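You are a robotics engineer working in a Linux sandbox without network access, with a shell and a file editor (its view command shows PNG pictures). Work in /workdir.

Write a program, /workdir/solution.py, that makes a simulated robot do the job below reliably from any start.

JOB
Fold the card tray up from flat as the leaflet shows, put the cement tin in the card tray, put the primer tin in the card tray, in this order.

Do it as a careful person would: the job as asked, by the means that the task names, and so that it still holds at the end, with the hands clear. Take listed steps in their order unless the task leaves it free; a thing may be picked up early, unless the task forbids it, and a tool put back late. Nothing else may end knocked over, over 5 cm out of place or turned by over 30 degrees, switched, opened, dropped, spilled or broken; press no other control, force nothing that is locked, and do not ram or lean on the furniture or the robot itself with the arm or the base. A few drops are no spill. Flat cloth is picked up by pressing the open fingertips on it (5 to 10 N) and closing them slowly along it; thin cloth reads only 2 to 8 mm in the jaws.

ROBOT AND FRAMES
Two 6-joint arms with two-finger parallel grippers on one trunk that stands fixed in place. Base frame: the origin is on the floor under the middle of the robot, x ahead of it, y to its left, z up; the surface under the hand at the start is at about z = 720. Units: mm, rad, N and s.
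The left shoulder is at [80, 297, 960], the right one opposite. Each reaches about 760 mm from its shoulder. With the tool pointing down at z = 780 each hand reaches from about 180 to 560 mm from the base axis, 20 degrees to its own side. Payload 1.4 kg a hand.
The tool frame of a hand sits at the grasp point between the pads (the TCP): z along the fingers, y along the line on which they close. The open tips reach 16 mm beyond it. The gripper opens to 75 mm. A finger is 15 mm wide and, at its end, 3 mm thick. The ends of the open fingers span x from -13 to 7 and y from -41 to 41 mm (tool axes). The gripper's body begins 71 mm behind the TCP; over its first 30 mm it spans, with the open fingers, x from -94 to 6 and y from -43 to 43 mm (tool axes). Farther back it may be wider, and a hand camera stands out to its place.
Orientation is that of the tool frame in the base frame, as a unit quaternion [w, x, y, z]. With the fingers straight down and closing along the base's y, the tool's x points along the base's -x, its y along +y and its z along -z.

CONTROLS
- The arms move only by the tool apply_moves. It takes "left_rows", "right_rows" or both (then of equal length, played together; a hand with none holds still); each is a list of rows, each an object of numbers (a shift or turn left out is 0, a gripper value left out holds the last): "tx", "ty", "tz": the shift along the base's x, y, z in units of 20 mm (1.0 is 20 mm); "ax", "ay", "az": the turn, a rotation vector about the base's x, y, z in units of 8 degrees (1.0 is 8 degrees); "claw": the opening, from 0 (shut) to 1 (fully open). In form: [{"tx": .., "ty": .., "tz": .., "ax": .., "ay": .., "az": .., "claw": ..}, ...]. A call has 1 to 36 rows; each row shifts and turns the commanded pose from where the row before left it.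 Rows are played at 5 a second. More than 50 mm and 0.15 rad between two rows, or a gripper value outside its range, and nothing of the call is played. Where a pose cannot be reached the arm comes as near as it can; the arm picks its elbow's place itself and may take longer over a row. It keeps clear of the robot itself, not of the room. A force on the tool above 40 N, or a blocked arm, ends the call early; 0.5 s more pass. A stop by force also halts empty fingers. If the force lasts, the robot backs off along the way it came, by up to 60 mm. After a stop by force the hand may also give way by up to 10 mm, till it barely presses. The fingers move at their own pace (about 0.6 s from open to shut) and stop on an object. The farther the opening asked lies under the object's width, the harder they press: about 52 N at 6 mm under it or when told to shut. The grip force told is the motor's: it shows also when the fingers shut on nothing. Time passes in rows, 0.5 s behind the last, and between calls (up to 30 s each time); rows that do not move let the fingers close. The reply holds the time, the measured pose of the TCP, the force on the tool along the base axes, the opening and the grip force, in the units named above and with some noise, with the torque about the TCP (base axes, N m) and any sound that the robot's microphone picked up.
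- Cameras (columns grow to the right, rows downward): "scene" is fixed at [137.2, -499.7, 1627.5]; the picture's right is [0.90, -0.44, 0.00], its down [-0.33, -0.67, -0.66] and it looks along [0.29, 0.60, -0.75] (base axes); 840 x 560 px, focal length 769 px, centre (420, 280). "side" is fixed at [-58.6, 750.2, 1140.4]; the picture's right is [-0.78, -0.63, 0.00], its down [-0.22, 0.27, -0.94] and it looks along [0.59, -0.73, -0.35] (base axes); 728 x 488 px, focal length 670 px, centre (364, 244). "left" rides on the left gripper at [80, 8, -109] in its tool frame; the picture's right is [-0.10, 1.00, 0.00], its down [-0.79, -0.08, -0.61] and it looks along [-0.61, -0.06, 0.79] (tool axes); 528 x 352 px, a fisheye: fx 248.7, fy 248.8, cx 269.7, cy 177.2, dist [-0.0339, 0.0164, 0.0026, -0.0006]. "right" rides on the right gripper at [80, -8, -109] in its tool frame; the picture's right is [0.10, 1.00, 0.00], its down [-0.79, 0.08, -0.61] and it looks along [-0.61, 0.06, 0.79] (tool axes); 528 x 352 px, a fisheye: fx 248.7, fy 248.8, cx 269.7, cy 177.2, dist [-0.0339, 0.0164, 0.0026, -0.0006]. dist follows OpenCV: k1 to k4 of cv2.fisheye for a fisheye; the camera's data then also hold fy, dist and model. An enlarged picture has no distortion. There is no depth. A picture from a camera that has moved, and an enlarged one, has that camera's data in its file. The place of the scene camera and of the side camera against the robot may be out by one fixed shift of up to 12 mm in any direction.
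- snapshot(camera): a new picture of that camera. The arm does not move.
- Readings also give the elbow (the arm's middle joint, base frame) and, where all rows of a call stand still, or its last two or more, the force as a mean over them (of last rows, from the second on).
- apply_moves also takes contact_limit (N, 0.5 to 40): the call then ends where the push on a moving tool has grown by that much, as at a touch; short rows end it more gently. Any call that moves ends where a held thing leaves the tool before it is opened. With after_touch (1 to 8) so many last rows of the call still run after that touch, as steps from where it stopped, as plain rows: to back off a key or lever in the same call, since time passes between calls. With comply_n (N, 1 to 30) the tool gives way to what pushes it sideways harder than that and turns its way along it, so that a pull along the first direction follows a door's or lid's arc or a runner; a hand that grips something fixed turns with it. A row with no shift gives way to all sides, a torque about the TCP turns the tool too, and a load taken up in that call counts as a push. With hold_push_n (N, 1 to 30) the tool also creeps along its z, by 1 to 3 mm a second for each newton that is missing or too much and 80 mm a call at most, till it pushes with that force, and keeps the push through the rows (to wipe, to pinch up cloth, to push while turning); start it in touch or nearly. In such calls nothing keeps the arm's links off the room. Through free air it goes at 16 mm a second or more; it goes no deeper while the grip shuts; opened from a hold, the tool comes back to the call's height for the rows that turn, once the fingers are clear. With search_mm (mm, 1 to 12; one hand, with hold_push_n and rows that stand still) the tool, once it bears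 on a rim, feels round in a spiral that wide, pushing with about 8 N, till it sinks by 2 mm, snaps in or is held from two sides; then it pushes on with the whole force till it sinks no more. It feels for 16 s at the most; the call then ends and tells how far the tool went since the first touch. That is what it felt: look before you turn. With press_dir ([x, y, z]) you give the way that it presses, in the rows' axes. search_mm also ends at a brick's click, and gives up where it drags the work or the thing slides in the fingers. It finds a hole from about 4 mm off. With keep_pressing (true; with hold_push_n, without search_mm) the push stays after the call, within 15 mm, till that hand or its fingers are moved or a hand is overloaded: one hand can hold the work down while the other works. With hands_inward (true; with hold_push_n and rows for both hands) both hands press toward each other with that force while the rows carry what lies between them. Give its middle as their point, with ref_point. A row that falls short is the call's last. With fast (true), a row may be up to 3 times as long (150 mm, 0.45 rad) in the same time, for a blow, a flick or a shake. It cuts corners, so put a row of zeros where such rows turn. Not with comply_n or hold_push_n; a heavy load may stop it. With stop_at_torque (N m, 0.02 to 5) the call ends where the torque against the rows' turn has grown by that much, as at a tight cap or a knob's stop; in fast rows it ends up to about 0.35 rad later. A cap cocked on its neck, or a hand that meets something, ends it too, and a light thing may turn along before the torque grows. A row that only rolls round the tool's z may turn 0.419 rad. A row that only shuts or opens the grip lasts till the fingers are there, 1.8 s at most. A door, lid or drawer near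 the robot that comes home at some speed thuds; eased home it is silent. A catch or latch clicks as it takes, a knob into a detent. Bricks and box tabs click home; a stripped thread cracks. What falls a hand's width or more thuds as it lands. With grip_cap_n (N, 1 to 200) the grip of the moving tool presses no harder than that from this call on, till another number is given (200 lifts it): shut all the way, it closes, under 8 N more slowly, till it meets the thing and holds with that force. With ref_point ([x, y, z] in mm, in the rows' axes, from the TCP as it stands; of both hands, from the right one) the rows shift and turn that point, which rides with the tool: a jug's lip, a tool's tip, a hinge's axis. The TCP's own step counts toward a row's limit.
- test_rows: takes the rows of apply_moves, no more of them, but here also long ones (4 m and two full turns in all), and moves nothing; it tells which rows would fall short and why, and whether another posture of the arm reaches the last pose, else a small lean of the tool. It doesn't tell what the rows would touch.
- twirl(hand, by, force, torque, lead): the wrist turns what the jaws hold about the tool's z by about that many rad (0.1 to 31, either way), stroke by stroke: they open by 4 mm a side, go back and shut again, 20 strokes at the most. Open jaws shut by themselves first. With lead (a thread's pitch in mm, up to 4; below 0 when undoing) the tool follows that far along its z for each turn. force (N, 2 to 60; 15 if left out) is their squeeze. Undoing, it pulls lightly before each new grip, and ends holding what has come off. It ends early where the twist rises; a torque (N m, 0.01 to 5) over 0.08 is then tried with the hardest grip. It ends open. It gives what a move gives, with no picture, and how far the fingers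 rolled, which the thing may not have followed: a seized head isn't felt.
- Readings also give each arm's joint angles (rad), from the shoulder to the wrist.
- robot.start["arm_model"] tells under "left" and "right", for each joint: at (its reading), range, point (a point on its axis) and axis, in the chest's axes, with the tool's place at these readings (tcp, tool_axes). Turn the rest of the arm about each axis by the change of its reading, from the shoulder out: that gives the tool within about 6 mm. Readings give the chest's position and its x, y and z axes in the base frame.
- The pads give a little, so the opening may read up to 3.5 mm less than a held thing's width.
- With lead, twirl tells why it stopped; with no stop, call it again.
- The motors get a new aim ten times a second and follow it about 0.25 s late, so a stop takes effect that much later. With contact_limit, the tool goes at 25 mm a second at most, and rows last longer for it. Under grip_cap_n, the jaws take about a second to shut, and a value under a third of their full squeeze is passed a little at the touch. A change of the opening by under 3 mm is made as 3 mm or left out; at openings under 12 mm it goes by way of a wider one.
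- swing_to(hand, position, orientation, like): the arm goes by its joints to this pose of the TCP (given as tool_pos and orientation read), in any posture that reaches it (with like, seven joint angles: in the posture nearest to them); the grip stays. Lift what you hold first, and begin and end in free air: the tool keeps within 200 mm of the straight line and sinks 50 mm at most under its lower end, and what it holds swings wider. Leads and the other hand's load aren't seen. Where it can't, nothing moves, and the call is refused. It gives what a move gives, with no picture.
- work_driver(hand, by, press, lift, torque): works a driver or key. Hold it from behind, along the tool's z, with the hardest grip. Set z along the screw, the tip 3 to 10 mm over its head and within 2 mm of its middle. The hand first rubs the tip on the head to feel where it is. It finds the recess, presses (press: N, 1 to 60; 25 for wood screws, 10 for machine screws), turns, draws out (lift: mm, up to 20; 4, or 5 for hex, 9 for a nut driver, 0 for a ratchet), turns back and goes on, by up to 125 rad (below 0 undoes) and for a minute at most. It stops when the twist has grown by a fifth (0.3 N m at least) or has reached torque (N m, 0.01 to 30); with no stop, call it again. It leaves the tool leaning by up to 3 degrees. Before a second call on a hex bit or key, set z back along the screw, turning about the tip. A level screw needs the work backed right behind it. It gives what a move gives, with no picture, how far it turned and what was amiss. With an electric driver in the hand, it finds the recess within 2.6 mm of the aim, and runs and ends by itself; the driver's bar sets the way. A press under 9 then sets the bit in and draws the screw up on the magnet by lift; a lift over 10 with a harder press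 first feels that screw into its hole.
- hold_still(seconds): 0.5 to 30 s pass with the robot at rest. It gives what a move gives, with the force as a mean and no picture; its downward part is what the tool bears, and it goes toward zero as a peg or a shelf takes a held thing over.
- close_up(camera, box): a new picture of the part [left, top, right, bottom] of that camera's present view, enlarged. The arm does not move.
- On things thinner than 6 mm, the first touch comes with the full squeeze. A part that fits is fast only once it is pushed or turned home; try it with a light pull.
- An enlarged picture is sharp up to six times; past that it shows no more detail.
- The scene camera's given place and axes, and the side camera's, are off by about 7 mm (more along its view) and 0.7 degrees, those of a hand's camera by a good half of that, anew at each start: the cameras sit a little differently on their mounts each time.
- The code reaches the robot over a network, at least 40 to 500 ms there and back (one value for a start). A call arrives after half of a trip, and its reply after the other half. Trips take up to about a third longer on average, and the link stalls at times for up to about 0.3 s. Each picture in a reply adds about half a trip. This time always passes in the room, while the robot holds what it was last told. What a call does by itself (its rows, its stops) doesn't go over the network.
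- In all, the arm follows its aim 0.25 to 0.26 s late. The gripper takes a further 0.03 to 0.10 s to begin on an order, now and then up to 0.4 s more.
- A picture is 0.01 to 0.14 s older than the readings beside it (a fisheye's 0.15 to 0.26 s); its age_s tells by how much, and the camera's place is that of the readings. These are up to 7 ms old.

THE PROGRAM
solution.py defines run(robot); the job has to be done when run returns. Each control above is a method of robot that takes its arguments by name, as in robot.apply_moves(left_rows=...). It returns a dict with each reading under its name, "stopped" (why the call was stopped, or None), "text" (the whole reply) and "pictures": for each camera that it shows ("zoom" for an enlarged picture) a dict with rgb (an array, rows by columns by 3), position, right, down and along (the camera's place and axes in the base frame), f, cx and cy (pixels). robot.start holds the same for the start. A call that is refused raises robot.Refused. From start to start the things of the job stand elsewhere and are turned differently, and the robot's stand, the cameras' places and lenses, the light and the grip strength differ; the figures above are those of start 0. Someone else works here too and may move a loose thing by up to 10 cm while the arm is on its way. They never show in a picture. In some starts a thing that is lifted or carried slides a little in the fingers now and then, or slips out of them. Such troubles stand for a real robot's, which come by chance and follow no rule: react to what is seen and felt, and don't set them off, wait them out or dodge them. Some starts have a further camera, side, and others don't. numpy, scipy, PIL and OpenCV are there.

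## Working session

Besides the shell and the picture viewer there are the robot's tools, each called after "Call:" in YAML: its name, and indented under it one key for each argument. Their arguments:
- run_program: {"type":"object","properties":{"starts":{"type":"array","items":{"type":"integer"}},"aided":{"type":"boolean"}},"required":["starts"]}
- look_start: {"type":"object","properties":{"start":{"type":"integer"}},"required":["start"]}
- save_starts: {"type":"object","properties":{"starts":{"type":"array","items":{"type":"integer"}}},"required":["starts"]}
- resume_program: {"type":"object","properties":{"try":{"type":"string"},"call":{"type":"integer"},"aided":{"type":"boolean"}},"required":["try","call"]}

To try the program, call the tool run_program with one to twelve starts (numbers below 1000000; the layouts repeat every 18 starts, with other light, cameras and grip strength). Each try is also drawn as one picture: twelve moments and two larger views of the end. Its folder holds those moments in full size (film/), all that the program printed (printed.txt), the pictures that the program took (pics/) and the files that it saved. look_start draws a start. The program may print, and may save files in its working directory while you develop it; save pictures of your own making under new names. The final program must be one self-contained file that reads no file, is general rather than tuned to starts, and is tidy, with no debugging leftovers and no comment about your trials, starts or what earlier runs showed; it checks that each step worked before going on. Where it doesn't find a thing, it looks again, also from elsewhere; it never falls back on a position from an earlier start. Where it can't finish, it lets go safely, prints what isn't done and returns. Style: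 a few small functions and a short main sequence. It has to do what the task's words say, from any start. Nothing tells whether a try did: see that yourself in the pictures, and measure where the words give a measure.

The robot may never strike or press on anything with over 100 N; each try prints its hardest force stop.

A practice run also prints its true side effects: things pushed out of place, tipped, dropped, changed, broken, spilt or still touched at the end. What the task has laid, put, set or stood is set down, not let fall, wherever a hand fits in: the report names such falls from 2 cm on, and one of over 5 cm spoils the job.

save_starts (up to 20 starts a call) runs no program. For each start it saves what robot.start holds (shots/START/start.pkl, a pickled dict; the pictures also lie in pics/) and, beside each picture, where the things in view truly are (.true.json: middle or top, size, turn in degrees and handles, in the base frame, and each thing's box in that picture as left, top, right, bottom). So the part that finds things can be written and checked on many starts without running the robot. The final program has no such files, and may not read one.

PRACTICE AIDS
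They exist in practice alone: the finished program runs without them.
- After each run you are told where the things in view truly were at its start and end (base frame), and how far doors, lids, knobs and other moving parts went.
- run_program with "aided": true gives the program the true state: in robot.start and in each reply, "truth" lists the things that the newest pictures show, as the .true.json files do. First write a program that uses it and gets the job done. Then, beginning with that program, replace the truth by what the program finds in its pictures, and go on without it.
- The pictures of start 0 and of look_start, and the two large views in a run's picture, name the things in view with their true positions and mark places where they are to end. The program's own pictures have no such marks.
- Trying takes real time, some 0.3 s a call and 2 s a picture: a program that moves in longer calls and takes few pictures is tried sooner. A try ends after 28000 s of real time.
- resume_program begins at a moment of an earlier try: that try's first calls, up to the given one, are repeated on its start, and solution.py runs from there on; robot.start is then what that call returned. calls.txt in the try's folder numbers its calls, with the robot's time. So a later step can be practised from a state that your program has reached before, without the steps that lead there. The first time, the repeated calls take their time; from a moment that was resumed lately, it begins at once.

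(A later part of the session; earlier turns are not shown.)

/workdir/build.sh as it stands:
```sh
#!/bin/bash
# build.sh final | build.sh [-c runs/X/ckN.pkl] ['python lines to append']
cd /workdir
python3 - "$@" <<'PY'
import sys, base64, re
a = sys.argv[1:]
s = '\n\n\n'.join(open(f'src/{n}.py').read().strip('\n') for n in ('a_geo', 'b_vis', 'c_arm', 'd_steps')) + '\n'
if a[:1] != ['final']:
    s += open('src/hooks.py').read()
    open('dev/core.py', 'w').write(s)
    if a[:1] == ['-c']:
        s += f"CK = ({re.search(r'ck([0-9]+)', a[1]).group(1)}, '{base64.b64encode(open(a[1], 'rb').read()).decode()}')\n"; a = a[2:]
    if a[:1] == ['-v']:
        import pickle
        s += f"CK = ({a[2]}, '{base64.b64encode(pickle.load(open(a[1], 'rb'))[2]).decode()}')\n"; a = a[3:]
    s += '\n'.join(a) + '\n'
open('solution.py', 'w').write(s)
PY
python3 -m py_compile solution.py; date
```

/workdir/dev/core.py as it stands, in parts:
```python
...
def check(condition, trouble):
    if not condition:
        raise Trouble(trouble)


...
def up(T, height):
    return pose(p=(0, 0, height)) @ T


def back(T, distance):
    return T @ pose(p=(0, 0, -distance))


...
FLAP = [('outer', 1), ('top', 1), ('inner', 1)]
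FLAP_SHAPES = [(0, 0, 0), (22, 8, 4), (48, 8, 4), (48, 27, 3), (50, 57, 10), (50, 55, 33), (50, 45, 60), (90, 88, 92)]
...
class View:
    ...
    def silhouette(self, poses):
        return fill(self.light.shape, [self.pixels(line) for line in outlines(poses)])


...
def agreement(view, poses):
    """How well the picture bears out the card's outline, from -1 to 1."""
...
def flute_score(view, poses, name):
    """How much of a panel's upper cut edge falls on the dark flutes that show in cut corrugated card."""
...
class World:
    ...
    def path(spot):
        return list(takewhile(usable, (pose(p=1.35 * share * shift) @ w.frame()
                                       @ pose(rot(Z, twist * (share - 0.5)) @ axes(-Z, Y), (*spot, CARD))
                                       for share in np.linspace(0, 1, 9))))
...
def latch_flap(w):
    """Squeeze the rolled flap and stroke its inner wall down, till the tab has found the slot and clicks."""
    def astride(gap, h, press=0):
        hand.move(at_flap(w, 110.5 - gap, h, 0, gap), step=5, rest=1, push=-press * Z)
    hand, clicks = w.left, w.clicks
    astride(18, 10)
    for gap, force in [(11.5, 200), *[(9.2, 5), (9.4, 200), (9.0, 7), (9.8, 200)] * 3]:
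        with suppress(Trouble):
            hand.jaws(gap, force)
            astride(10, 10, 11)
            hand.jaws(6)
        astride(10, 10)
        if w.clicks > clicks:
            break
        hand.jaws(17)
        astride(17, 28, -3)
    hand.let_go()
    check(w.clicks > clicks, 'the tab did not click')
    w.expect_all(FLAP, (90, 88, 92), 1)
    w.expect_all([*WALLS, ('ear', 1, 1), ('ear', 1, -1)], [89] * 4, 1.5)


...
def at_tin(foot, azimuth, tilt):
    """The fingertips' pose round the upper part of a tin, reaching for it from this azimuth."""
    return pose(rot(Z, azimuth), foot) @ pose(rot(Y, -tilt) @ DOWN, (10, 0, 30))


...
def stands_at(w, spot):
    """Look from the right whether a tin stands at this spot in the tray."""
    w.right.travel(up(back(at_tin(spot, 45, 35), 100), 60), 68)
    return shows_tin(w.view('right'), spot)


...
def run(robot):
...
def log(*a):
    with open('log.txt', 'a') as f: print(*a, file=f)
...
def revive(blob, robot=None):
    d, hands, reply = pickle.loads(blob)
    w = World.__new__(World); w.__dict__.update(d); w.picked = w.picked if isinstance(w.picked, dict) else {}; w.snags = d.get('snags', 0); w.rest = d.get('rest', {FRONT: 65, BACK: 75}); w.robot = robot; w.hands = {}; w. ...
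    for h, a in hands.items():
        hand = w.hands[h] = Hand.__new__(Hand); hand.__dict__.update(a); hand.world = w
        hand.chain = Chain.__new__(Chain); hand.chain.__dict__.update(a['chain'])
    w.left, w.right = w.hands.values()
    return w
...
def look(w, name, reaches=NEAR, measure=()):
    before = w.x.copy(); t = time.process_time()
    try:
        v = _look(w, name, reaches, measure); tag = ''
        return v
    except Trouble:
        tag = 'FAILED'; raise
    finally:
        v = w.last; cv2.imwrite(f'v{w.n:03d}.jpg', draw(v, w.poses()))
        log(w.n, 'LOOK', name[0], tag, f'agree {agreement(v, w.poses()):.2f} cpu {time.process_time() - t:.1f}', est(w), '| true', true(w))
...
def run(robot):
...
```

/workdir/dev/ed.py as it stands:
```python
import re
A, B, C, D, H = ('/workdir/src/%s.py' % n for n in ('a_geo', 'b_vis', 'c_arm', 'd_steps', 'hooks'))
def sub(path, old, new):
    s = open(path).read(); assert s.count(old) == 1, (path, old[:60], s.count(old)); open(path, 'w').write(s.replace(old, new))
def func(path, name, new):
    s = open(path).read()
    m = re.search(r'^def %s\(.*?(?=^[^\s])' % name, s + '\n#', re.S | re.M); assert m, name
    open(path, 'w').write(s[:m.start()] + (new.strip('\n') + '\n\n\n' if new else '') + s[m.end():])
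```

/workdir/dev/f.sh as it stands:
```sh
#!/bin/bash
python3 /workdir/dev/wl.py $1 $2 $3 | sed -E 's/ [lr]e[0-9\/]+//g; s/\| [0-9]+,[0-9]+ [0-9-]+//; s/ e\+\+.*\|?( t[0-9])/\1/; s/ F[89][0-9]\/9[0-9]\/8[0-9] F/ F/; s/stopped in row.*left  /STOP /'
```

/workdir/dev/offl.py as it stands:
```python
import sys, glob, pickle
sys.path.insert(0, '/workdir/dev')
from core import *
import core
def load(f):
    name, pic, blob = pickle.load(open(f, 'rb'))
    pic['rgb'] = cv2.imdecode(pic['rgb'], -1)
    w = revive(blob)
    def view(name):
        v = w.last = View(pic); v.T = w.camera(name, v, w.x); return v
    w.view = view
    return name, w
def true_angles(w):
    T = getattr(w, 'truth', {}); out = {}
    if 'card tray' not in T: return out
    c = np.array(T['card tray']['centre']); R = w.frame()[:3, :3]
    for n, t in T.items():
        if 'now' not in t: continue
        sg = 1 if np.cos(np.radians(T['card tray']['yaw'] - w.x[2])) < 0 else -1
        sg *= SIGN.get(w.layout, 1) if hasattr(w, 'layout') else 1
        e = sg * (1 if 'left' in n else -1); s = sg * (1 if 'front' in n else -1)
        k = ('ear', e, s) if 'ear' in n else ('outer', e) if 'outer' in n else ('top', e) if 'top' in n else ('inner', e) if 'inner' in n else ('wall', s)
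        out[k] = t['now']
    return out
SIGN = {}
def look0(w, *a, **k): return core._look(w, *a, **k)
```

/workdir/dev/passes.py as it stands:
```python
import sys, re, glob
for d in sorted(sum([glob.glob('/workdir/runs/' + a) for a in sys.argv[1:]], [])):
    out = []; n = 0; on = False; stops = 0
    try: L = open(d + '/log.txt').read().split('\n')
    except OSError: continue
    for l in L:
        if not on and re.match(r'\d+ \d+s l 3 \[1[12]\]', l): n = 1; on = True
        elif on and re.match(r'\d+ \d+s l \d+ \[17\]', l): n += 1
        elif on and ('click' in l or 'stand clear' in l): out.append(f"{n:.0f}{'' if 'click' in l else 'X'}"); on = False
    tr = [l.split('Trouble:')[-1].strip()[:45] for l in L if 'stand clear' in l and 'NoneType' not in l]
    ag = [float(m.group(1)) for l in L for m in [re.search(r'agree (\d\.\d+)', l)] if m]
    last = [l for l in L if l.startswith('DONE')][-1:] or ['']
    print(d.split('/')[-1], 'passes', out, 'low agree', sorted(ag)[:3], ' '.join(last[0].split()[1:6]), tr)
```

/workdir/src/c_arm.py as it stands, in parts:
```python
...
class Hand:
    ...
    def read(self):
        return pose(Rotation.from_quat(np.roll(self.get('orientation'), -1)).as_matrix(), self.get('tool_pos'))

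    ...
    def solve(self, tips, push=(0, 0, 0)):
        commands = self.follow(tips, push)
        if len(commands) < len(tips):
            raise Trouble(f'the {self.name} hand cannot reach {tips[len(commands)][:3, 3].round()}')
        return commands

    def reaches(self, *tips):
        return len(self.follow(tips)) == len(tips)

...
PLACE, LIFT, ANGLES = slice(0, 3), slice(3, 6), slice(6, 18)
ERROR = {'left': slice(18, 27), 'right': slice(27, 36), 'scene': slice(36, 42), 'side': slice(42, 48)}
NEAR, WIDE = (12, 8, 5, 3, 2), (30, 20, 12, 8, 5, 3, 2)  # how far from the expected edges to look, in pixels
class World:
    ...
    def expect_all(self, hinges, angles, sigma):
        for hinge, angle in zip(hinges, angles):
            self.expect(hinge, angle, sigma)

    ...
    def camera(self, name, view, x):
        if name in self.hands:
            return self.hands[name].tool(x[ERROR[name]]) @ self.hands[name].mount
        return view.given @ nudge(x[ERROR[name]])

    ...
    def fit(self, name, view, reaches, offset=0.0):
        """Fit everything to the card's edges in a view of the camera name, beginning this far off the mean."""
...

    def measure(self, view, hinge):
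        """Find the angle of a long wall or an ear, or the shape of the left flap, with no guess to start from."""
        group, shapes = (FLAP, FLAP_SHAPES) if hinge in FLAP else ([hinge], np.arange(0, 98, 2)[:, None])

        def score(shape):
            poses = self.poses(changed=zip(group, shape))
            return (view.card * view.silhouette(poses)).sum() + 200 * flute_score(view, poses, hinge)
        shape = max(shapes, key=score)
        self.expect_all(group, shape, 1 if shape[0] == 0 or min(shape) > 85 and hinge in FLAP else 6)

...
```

```bash
cd /workdir; cat dev/latch.py | head -30; python3 - <<'E'
import re
for s in (31,41,35,37,40):
    L=open(f'/workdir/runs/066_start{s}/log.txt').read().split('\n'); on=False; row=[]; print('==',s)
    for k,l in enumerate(L):
        m=re.match(r'(\d+) \d+s l (\d+) (\[\d+\])? *-> \[ *(\S+) +(\S+) +(\S+?)\].*F \[ *(\S+) +(\S+) +(\S+?)\] o (\S+) ?(.*)',l)
        if not m: continue
        if not on and m.group(3) in('[12]','[11]') and m.group(2)=='3': on=True
        if on:
            nxt=' '.join(L[k+1:k+3]); t=[x for x in L[k+1:k+4] if 'true' in x][0]
            e='l' if re.search(r'low=(8|9)\d',t) and not re.search(r'lwt=9[0-4]\b',t) else 'r'
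            g=lambda n:(re.search(e+n+r'=(\d+)',t) or [0,0])[1]
            row.append(f"{m.group(3) or ''}h{m.group(6)[:-1]} Fz{m.group(9)[:-1]} o{m.group(10)}{'S' if m.group(11) else ''} {g('wt')}/{g('iw')}")
            if 'click' in L[k+1]: row.append('CLICK'); print(' | '.join(row)); row=[]; on=False
            elif m.group(3)=='[17]': pass
            elif len(row)>=2 and '[17]' in row[-2]: print(' | '.join(row)); row=[]
E
```

```text
#!/usr/bin/env python3
"""latch.py RUN... : the squeeze part of each roll"""
import sys, re, subprocess
for run in sys.argv[1:]:
    L = subprocess.run(['/workdir/dev/f.sh', run, '0', '9999'], capture_output=True, text=True).stdout.split('\n')
    i = 0
    while i < len(L):
        m = re.match(r'(\d+) l (\d+),(\d+),(\d+) .* o(2[3-7])\.', L[i])
        if m and int(m[4]) < 19 and 85 < int(m[2]) < 112:
            print('==', run); j = i
            while j < len(L) and j < i + 30:
                l = re.sub(r' t0 ', ' ', L[j]); l = re.sub(r' F(89|90)/9[0-9]/8[0-9]( |$)(?=.*F\d+/)', ' ', l); l = re.sub(r'(F\d+/\d+/\d+) F(89|90)/(9|8)[0-9]/(8|9)[0-9]$', r'\1', l)
                print(l)
                if 'click' in L[j] or 'stand clear' in L[j]: print(L[j + 1][:80]); break
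                j += 1
            i = j + 3
        i += 1
== 31
[12]h13 Fz4 o12.1g17 71/103 | h13 Fz-0 o12.1g1S 70/105 | [6]h12 Fz0 o8.7g27 71/108 | h12 Fz1 o8.7g26 71/108 | [17]h12 Fz-0 o16.7g0 69/108 | h30 Fz-1 o16.7g0 69/108
[9]h31 Fz0 o10.8g7 69/104 | h7 Fz-1 o9.0g18S 69/110 | [6]h7 Fz2 o8.4g39 70/109 | h8 Fz-1 o8.4g40 70/109 | [17]h8 Fz-1 o16.4g0 69/108 | h30 Fz-1 o16.4g0 69/108
[9]h30 Fz0 o9.6g4 69/108 | h13 Fz10 o10.2g6 69/108 | [6]h13 Fz13 o8.7g26 70/109 | h13 Fz3 o8.7g27 70/109 | [17]h13 Fz0 o16.7g0 69/108 | h30 Fz-2 o16.7g0 69/108
[9]h30 Fz-2 o8.4g58 68/111 | h28 Fz22 o8.4g58 68/111 | [6]h27 Fz23 o8.7g26 68/111 | h28 Fz12 o8.7g25 68/111 | [17]h18 Fz3 o17.1g0 75/93 | h28 Fz-3 o17.1g2 74/89
[10]h28 Fz-0 o11.8g4S 69/109 | h10 Fz10 o9.9g5 69/109 | [6]h6 Fz8 o8.7g28 70/109 | h7 Fz-1 o8.7g28 70/109 | [17]h8 Fz-0 o16.7g0 69/108 | h29 Fz-0 o16.7g0 69/108
[9]h31 Fz0 o10.8g6 70/104 | h21 Fz2 o11.8g14S 69/105 | [6]h21 Fz0 o8.7g30 69/110 | h20 Fz8 o8.7g30 69/110 | [17]h12 Fz1 o16.7g1 73/98 | h26 Fz-2 o17.1g1 72/93
[9]h27 Fz-2 o9.3g8 69/110 | h15 Fz14 o9.3g9 81/98 | CLICK
[12]h11 Fz0 o11.5g2S 70/106 | h6 Fz6 o11.8g3 70/106 | [6]h5 Fz7 o8.4g42 70/109 | h6 Fz-1 o8.4g42 70/109 | [17]h6 Fz-1 o17.7g0 72/100 | h26 Fz-3 o17.1g1 73/93
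[9]h28 Fz0 o9.6g3 70/109 | h5 Fz5 o9.3g3 82/97 | CLICK
== 41
[12]h12 Fz2 o20.5g45 91/69 | h11 Fz12 o16.5g39 78/89 | [6]h11 Fz13 o15.7g35 75/92 | h12 Fz4 o11.6g15 70/104 | [17]h10 Fz1 o17.0g0 69/108 | h28 Fz-2 o17.0g0 69/108
[9]h29 Fz-1 o10.3g0 69/108 | h-1 Fz3 o10.5g3 69/108 | [6]h-1 Fz3 o8.6g28 70/109 | h1 Fz-5 o8.6g27 70/110 | [17]h7 Fz-1 o16.7g0 69/108 | h26 Fz-1 o16.7g0 69/108
[9]h27 Fz-0 o10.5g11 68/108 | h27 Fz2 o8.4g47S 68/111 | [6]h27 Fz0 o8.9g22 68/111 | h25 Fz12 o8.9g21 68/111 | [17]h14 Fz0 o17.0g0 75/94 | h26 Fz-2 o17.0g2 74/90
[9]h28 Fz-2 o13.2g8 73/97 | h19 Fz16 o13.2g8 72/98 | [6]h18 Fz18 o8.6g30 69/110 | h20 Fz8 o8.6g31 69/110 | [17]h17 Fz3 o16.7g0 73/95 | h26 Fz-3 o17.0g1 72/91
[10]h28 Fz-2 o9.2g10 68/101 | h12 Fz10 o10.0g6 69/109 | [6]h11 Fz11 o8.9g23 70/109 | h12 Fz2 o8.9g24 70/109 | [17]h11 Fz1 o16.7g0 69/108 | h30 Fz-0 o16.7g0 69/108
[9]h31 Fz0 o11.1g5 69/103 | h6 Fz0 o10.0g2S 79/100 | [6]h6 Fz0 o8.6g33 80/100 | CLICK
[12]h12 Fz0 o14.3g0S 80/99 | h-0 Fz2 o11.3g0 80/98 | CLICK
== 35
[12]h14 Fz3 o12.9g11 71/101 | h13 Fz13 o12.7g10 71/102 | [6]h13 Fz13 o8.7g33 68/111 | h13 Fz2 o8.7g33 69/110 | [17]h12 Fz0 o16.7g0 70/103 | h27 Fz-1 o16.9g1 70/92
[9]h27 Fz0 o12.9g7 74/96 | h5 Fz2 o12.9g0S 69/108 | [6]h5 Fz0 o8.6g34 70/109 | h5 Fz-1 o8.6g33 70/109 | [17]h6 Fz-2 o16.5g0 69/108 | h29 Fz-1 o16.5g0 69/108
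[9]h29 Fz0 o9.9g4 69/108 | h9 Fz8 o10.3g5 69/108 | [6]h8 Fz12 o8.6g36 70/110 | h9 Fz-1 o8.6g37 70/110 | [17]h9 Fz-0 o16.5g0 69/108 | h28 Fz-0 o16.5g0 69/108
[9]h29 Fz0 o9.9g4 69/108 | h3 Fz-1 o8.4g59S 80/99 | CLICK
[12]h11 Fz-0 o14.1g0S 79/99 | h1 Fz4 o11.0g0 80/98 | CLICK
== 37
[12]h12 Fz0 o11.8g0S 69/107 | h1 Fz4 o11.8g0 69/107 | [6]h1 Fz4 o8.6g39 69/110 | h4 Fz-2 o8.6g38 69/110 | [17]h5 Fz-1 o16.6g1 71/100 | h27 Fz-2 o16.8g1 72/92
[9]h28 Fz-3 o9.4g4S 70/109 | h4 Fz6 o9.4g5 82/98 | CLICK
[12]h13 Fz-0 o11.4g4S 70/105 | h6 Fz6 o11.6g4 70/106 | [6]h6 Fz8 o8.5g39 69/110 | h7 Fz-1 o8.5g39 69/110 | [17]h7 Fz-1 o17.6g1 72/100 | h28 Fz-1 o16.9g1 74/91
[9]h29 Fz0 o13.4g4 72/98 | h7 Fz6 o13.4g3 70/104 | [6]h6 Fz8 o8.6g31 68/111 | h7 Fz-1 o8.6g32 68/111 | [17]h8 Fz-1 o16.7g1 71/101 | h27 Fz-2 o16.8g1 72/93
[9]h27 Fz-2 o9.1g8 69/110 | h11 Fz10 o9.4g8 81/98 | CLICK
== 40
[12]h11 Fz2 o12.5g12 70/103 | h10 Fz12 o12.2g10 70/104 | [6]h10 Fz12 o8.7g37 68/111 | h10 Fz2 o8.7g36 68/111 | [17]h9 Fz1 o16.5g0 70/103 | h27 Fz0 o16.8g0 70/91
[9]h28 Fz-0 o12.2g7 72/98 | h1 Fz-1 o9.3g8S 77/102 | [6]h1 Fz1 o8.7g36 77/102 | h4 Fz-1 o8.7g36 77/102 | [17]h5 Fz-1 o16.8g0 77/101 | h29 Fz-1 o16.8g0 78/100
[9]h30 Fz-0 o9.9g2 78/100 | h0 Fz6 o9.6g1 83/96 | CLICK
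[12]h13 Fz1 o13.9g0S 70/105 | h2 Fz5 o11.6g0 80/98 | CLICK
```

```bash
cd /workdir; python3 - <<'E'
import sys; sys.path.insert(0,'dev')
from ed import *
s=open(C).read()
i=s.index('    def measure(self')
s=s[:i]+'''    def measure(self, view, hinges):
        """Find the angles of long walls or ears, or the shape of the left flap, with no guess to start from."""
        def score(shape):
            poses = self.poses(changed=zip(group, shape))
            return (view.card * view.silhouette(poses)).sum() + 200 * flute_score(view, poses, hinge)
        for hinge in hinges:
            group, shapes = (FLAP, FLAP_SHAPES) if hinge in FLAP else ([hinge], np.arange(0, 98, 2)[:, None])
            shape = max(shapes, key=score)
            self.expect_all(group, shape, 1 if shape[0] == 0 or min(shape) > 85 and hinge in FLAP else 6)

    def look(self, name, reaches=NEAR, measure=()):
        """Take a picture and fit the card to it, from further guesses as long as the fit is poor or far-fetched."""
        view, random, part = self.view(name), np.random.default_rng(0), np.r_[PLACE, ERROR[name]]
        mean, cov, best, top = self.x, self.cov, (self.x, self.cov), 0.5
        for guess in range(13):
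            self.x, self.cov = mean.copy(), cov.copy()
            if guess:
                self.fit(name, view, WIDE, np.linalg.cholesky(cov) @ random.normal(0, 1.3, len(mean)))
            else:
                self.measure(view, measure)
                self.fit(name, view, reaches)
            if measure:
                self.cov = cov.copy()
                self.measure(view, measure)
                self.fit(name, view, (5, 3, 2))
            change, score = (self.x - mean)[part], agreement(view, self.poses())
            if score > top + 0.04 and change @ np.linalg.solve(cov[np.ix_(part, part)], change) < 100:
                best, top = (self.x, self.cov), score
            if top > 0.84:
                break
        self.x, self.cov = best
        check(top > 0.5, 'the card is not where it was')
'''
open(C,'w').write(s)
sub(D,"[(9.2, 5), (9.4, 200), (9.0, 7), (9.8, 200)] * 3]","[(9.2, 5), (9.2, 200), (9.0, 7), (9.6, 200)] * 6]")
sub(D,"up(back(at_tin(spot, 45, 35), 100), 60)","up(back(at_tin(spot, 45, 35), 140), 50)")
sub(H,"v = w.last; cv2.imwrite","v = w.last; v.T = w.camera(name, v, w.x); cv2.imwrite")
E
grep -n "= w.look\|= self.look" src/*.py; ./build.sh
cat > /tmp/s8.py <<'E'
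exec(open('/workdir/dev/offl.py').read())
import os; os.chdir('/tmp')
for r in ('066_start31','066_start33','066_start35','066_start37','066_start40','066_start41','061_start34'):
    w=revive(open(f'/workdir/runs/{r}/ck8.pkl','rb').read())
    print(r, round(w.edge), [[int(w.right.reaches(up(back(at_tin(np.array([x,y,722]),45,35),140),50))) for x in (340,420,440,460)] for y in (130,220,245)])
E
python3 /tmp/s8.py
```

```text
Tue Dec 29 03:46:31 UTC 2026
066_start31 243 [[1, 1, 1, 1], [1, 1, 1, 1], [1, 1, 1, 1]]
066_start33 254 [[1, 1, 1, 1], [1, 1, 1, 1], [1, 1, 1, 0]]
066_start35 246 [[1, 1, 1, 1], [1, 1, 1, 1], [1, 1, 1, 1]]
066_start37 295 [[1, 1, 1, 1], [1, 1, 1, 1], [1, 1, 1, 1]]
066_start40 252 [[1, 1, 1, 1], [1, 1, 1, 1], [1, 1, 1, 1]]
066_start41 254 [[1, 1, 1, 1], [1, 1, 1, 1], [1, 1, 1, 1]]
061_start34 346 [[1, 1, 1, 1], [1, 1, 1, 1], [1, 1, 1, 1]]
```

```bash
cd /workdir
./build.sh '_put_tin = put_tin
def put_tin(w, tin, u, waiting):
    _put_tin(w, tin, u, waiting)
    if tin == "cement": log("EMPTY SPOT SEEN AS TIN:", stands_at(w, apply(w.frame(), (-52, 0, CARD))))'
```

```text
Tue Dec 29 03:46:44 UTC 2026
```

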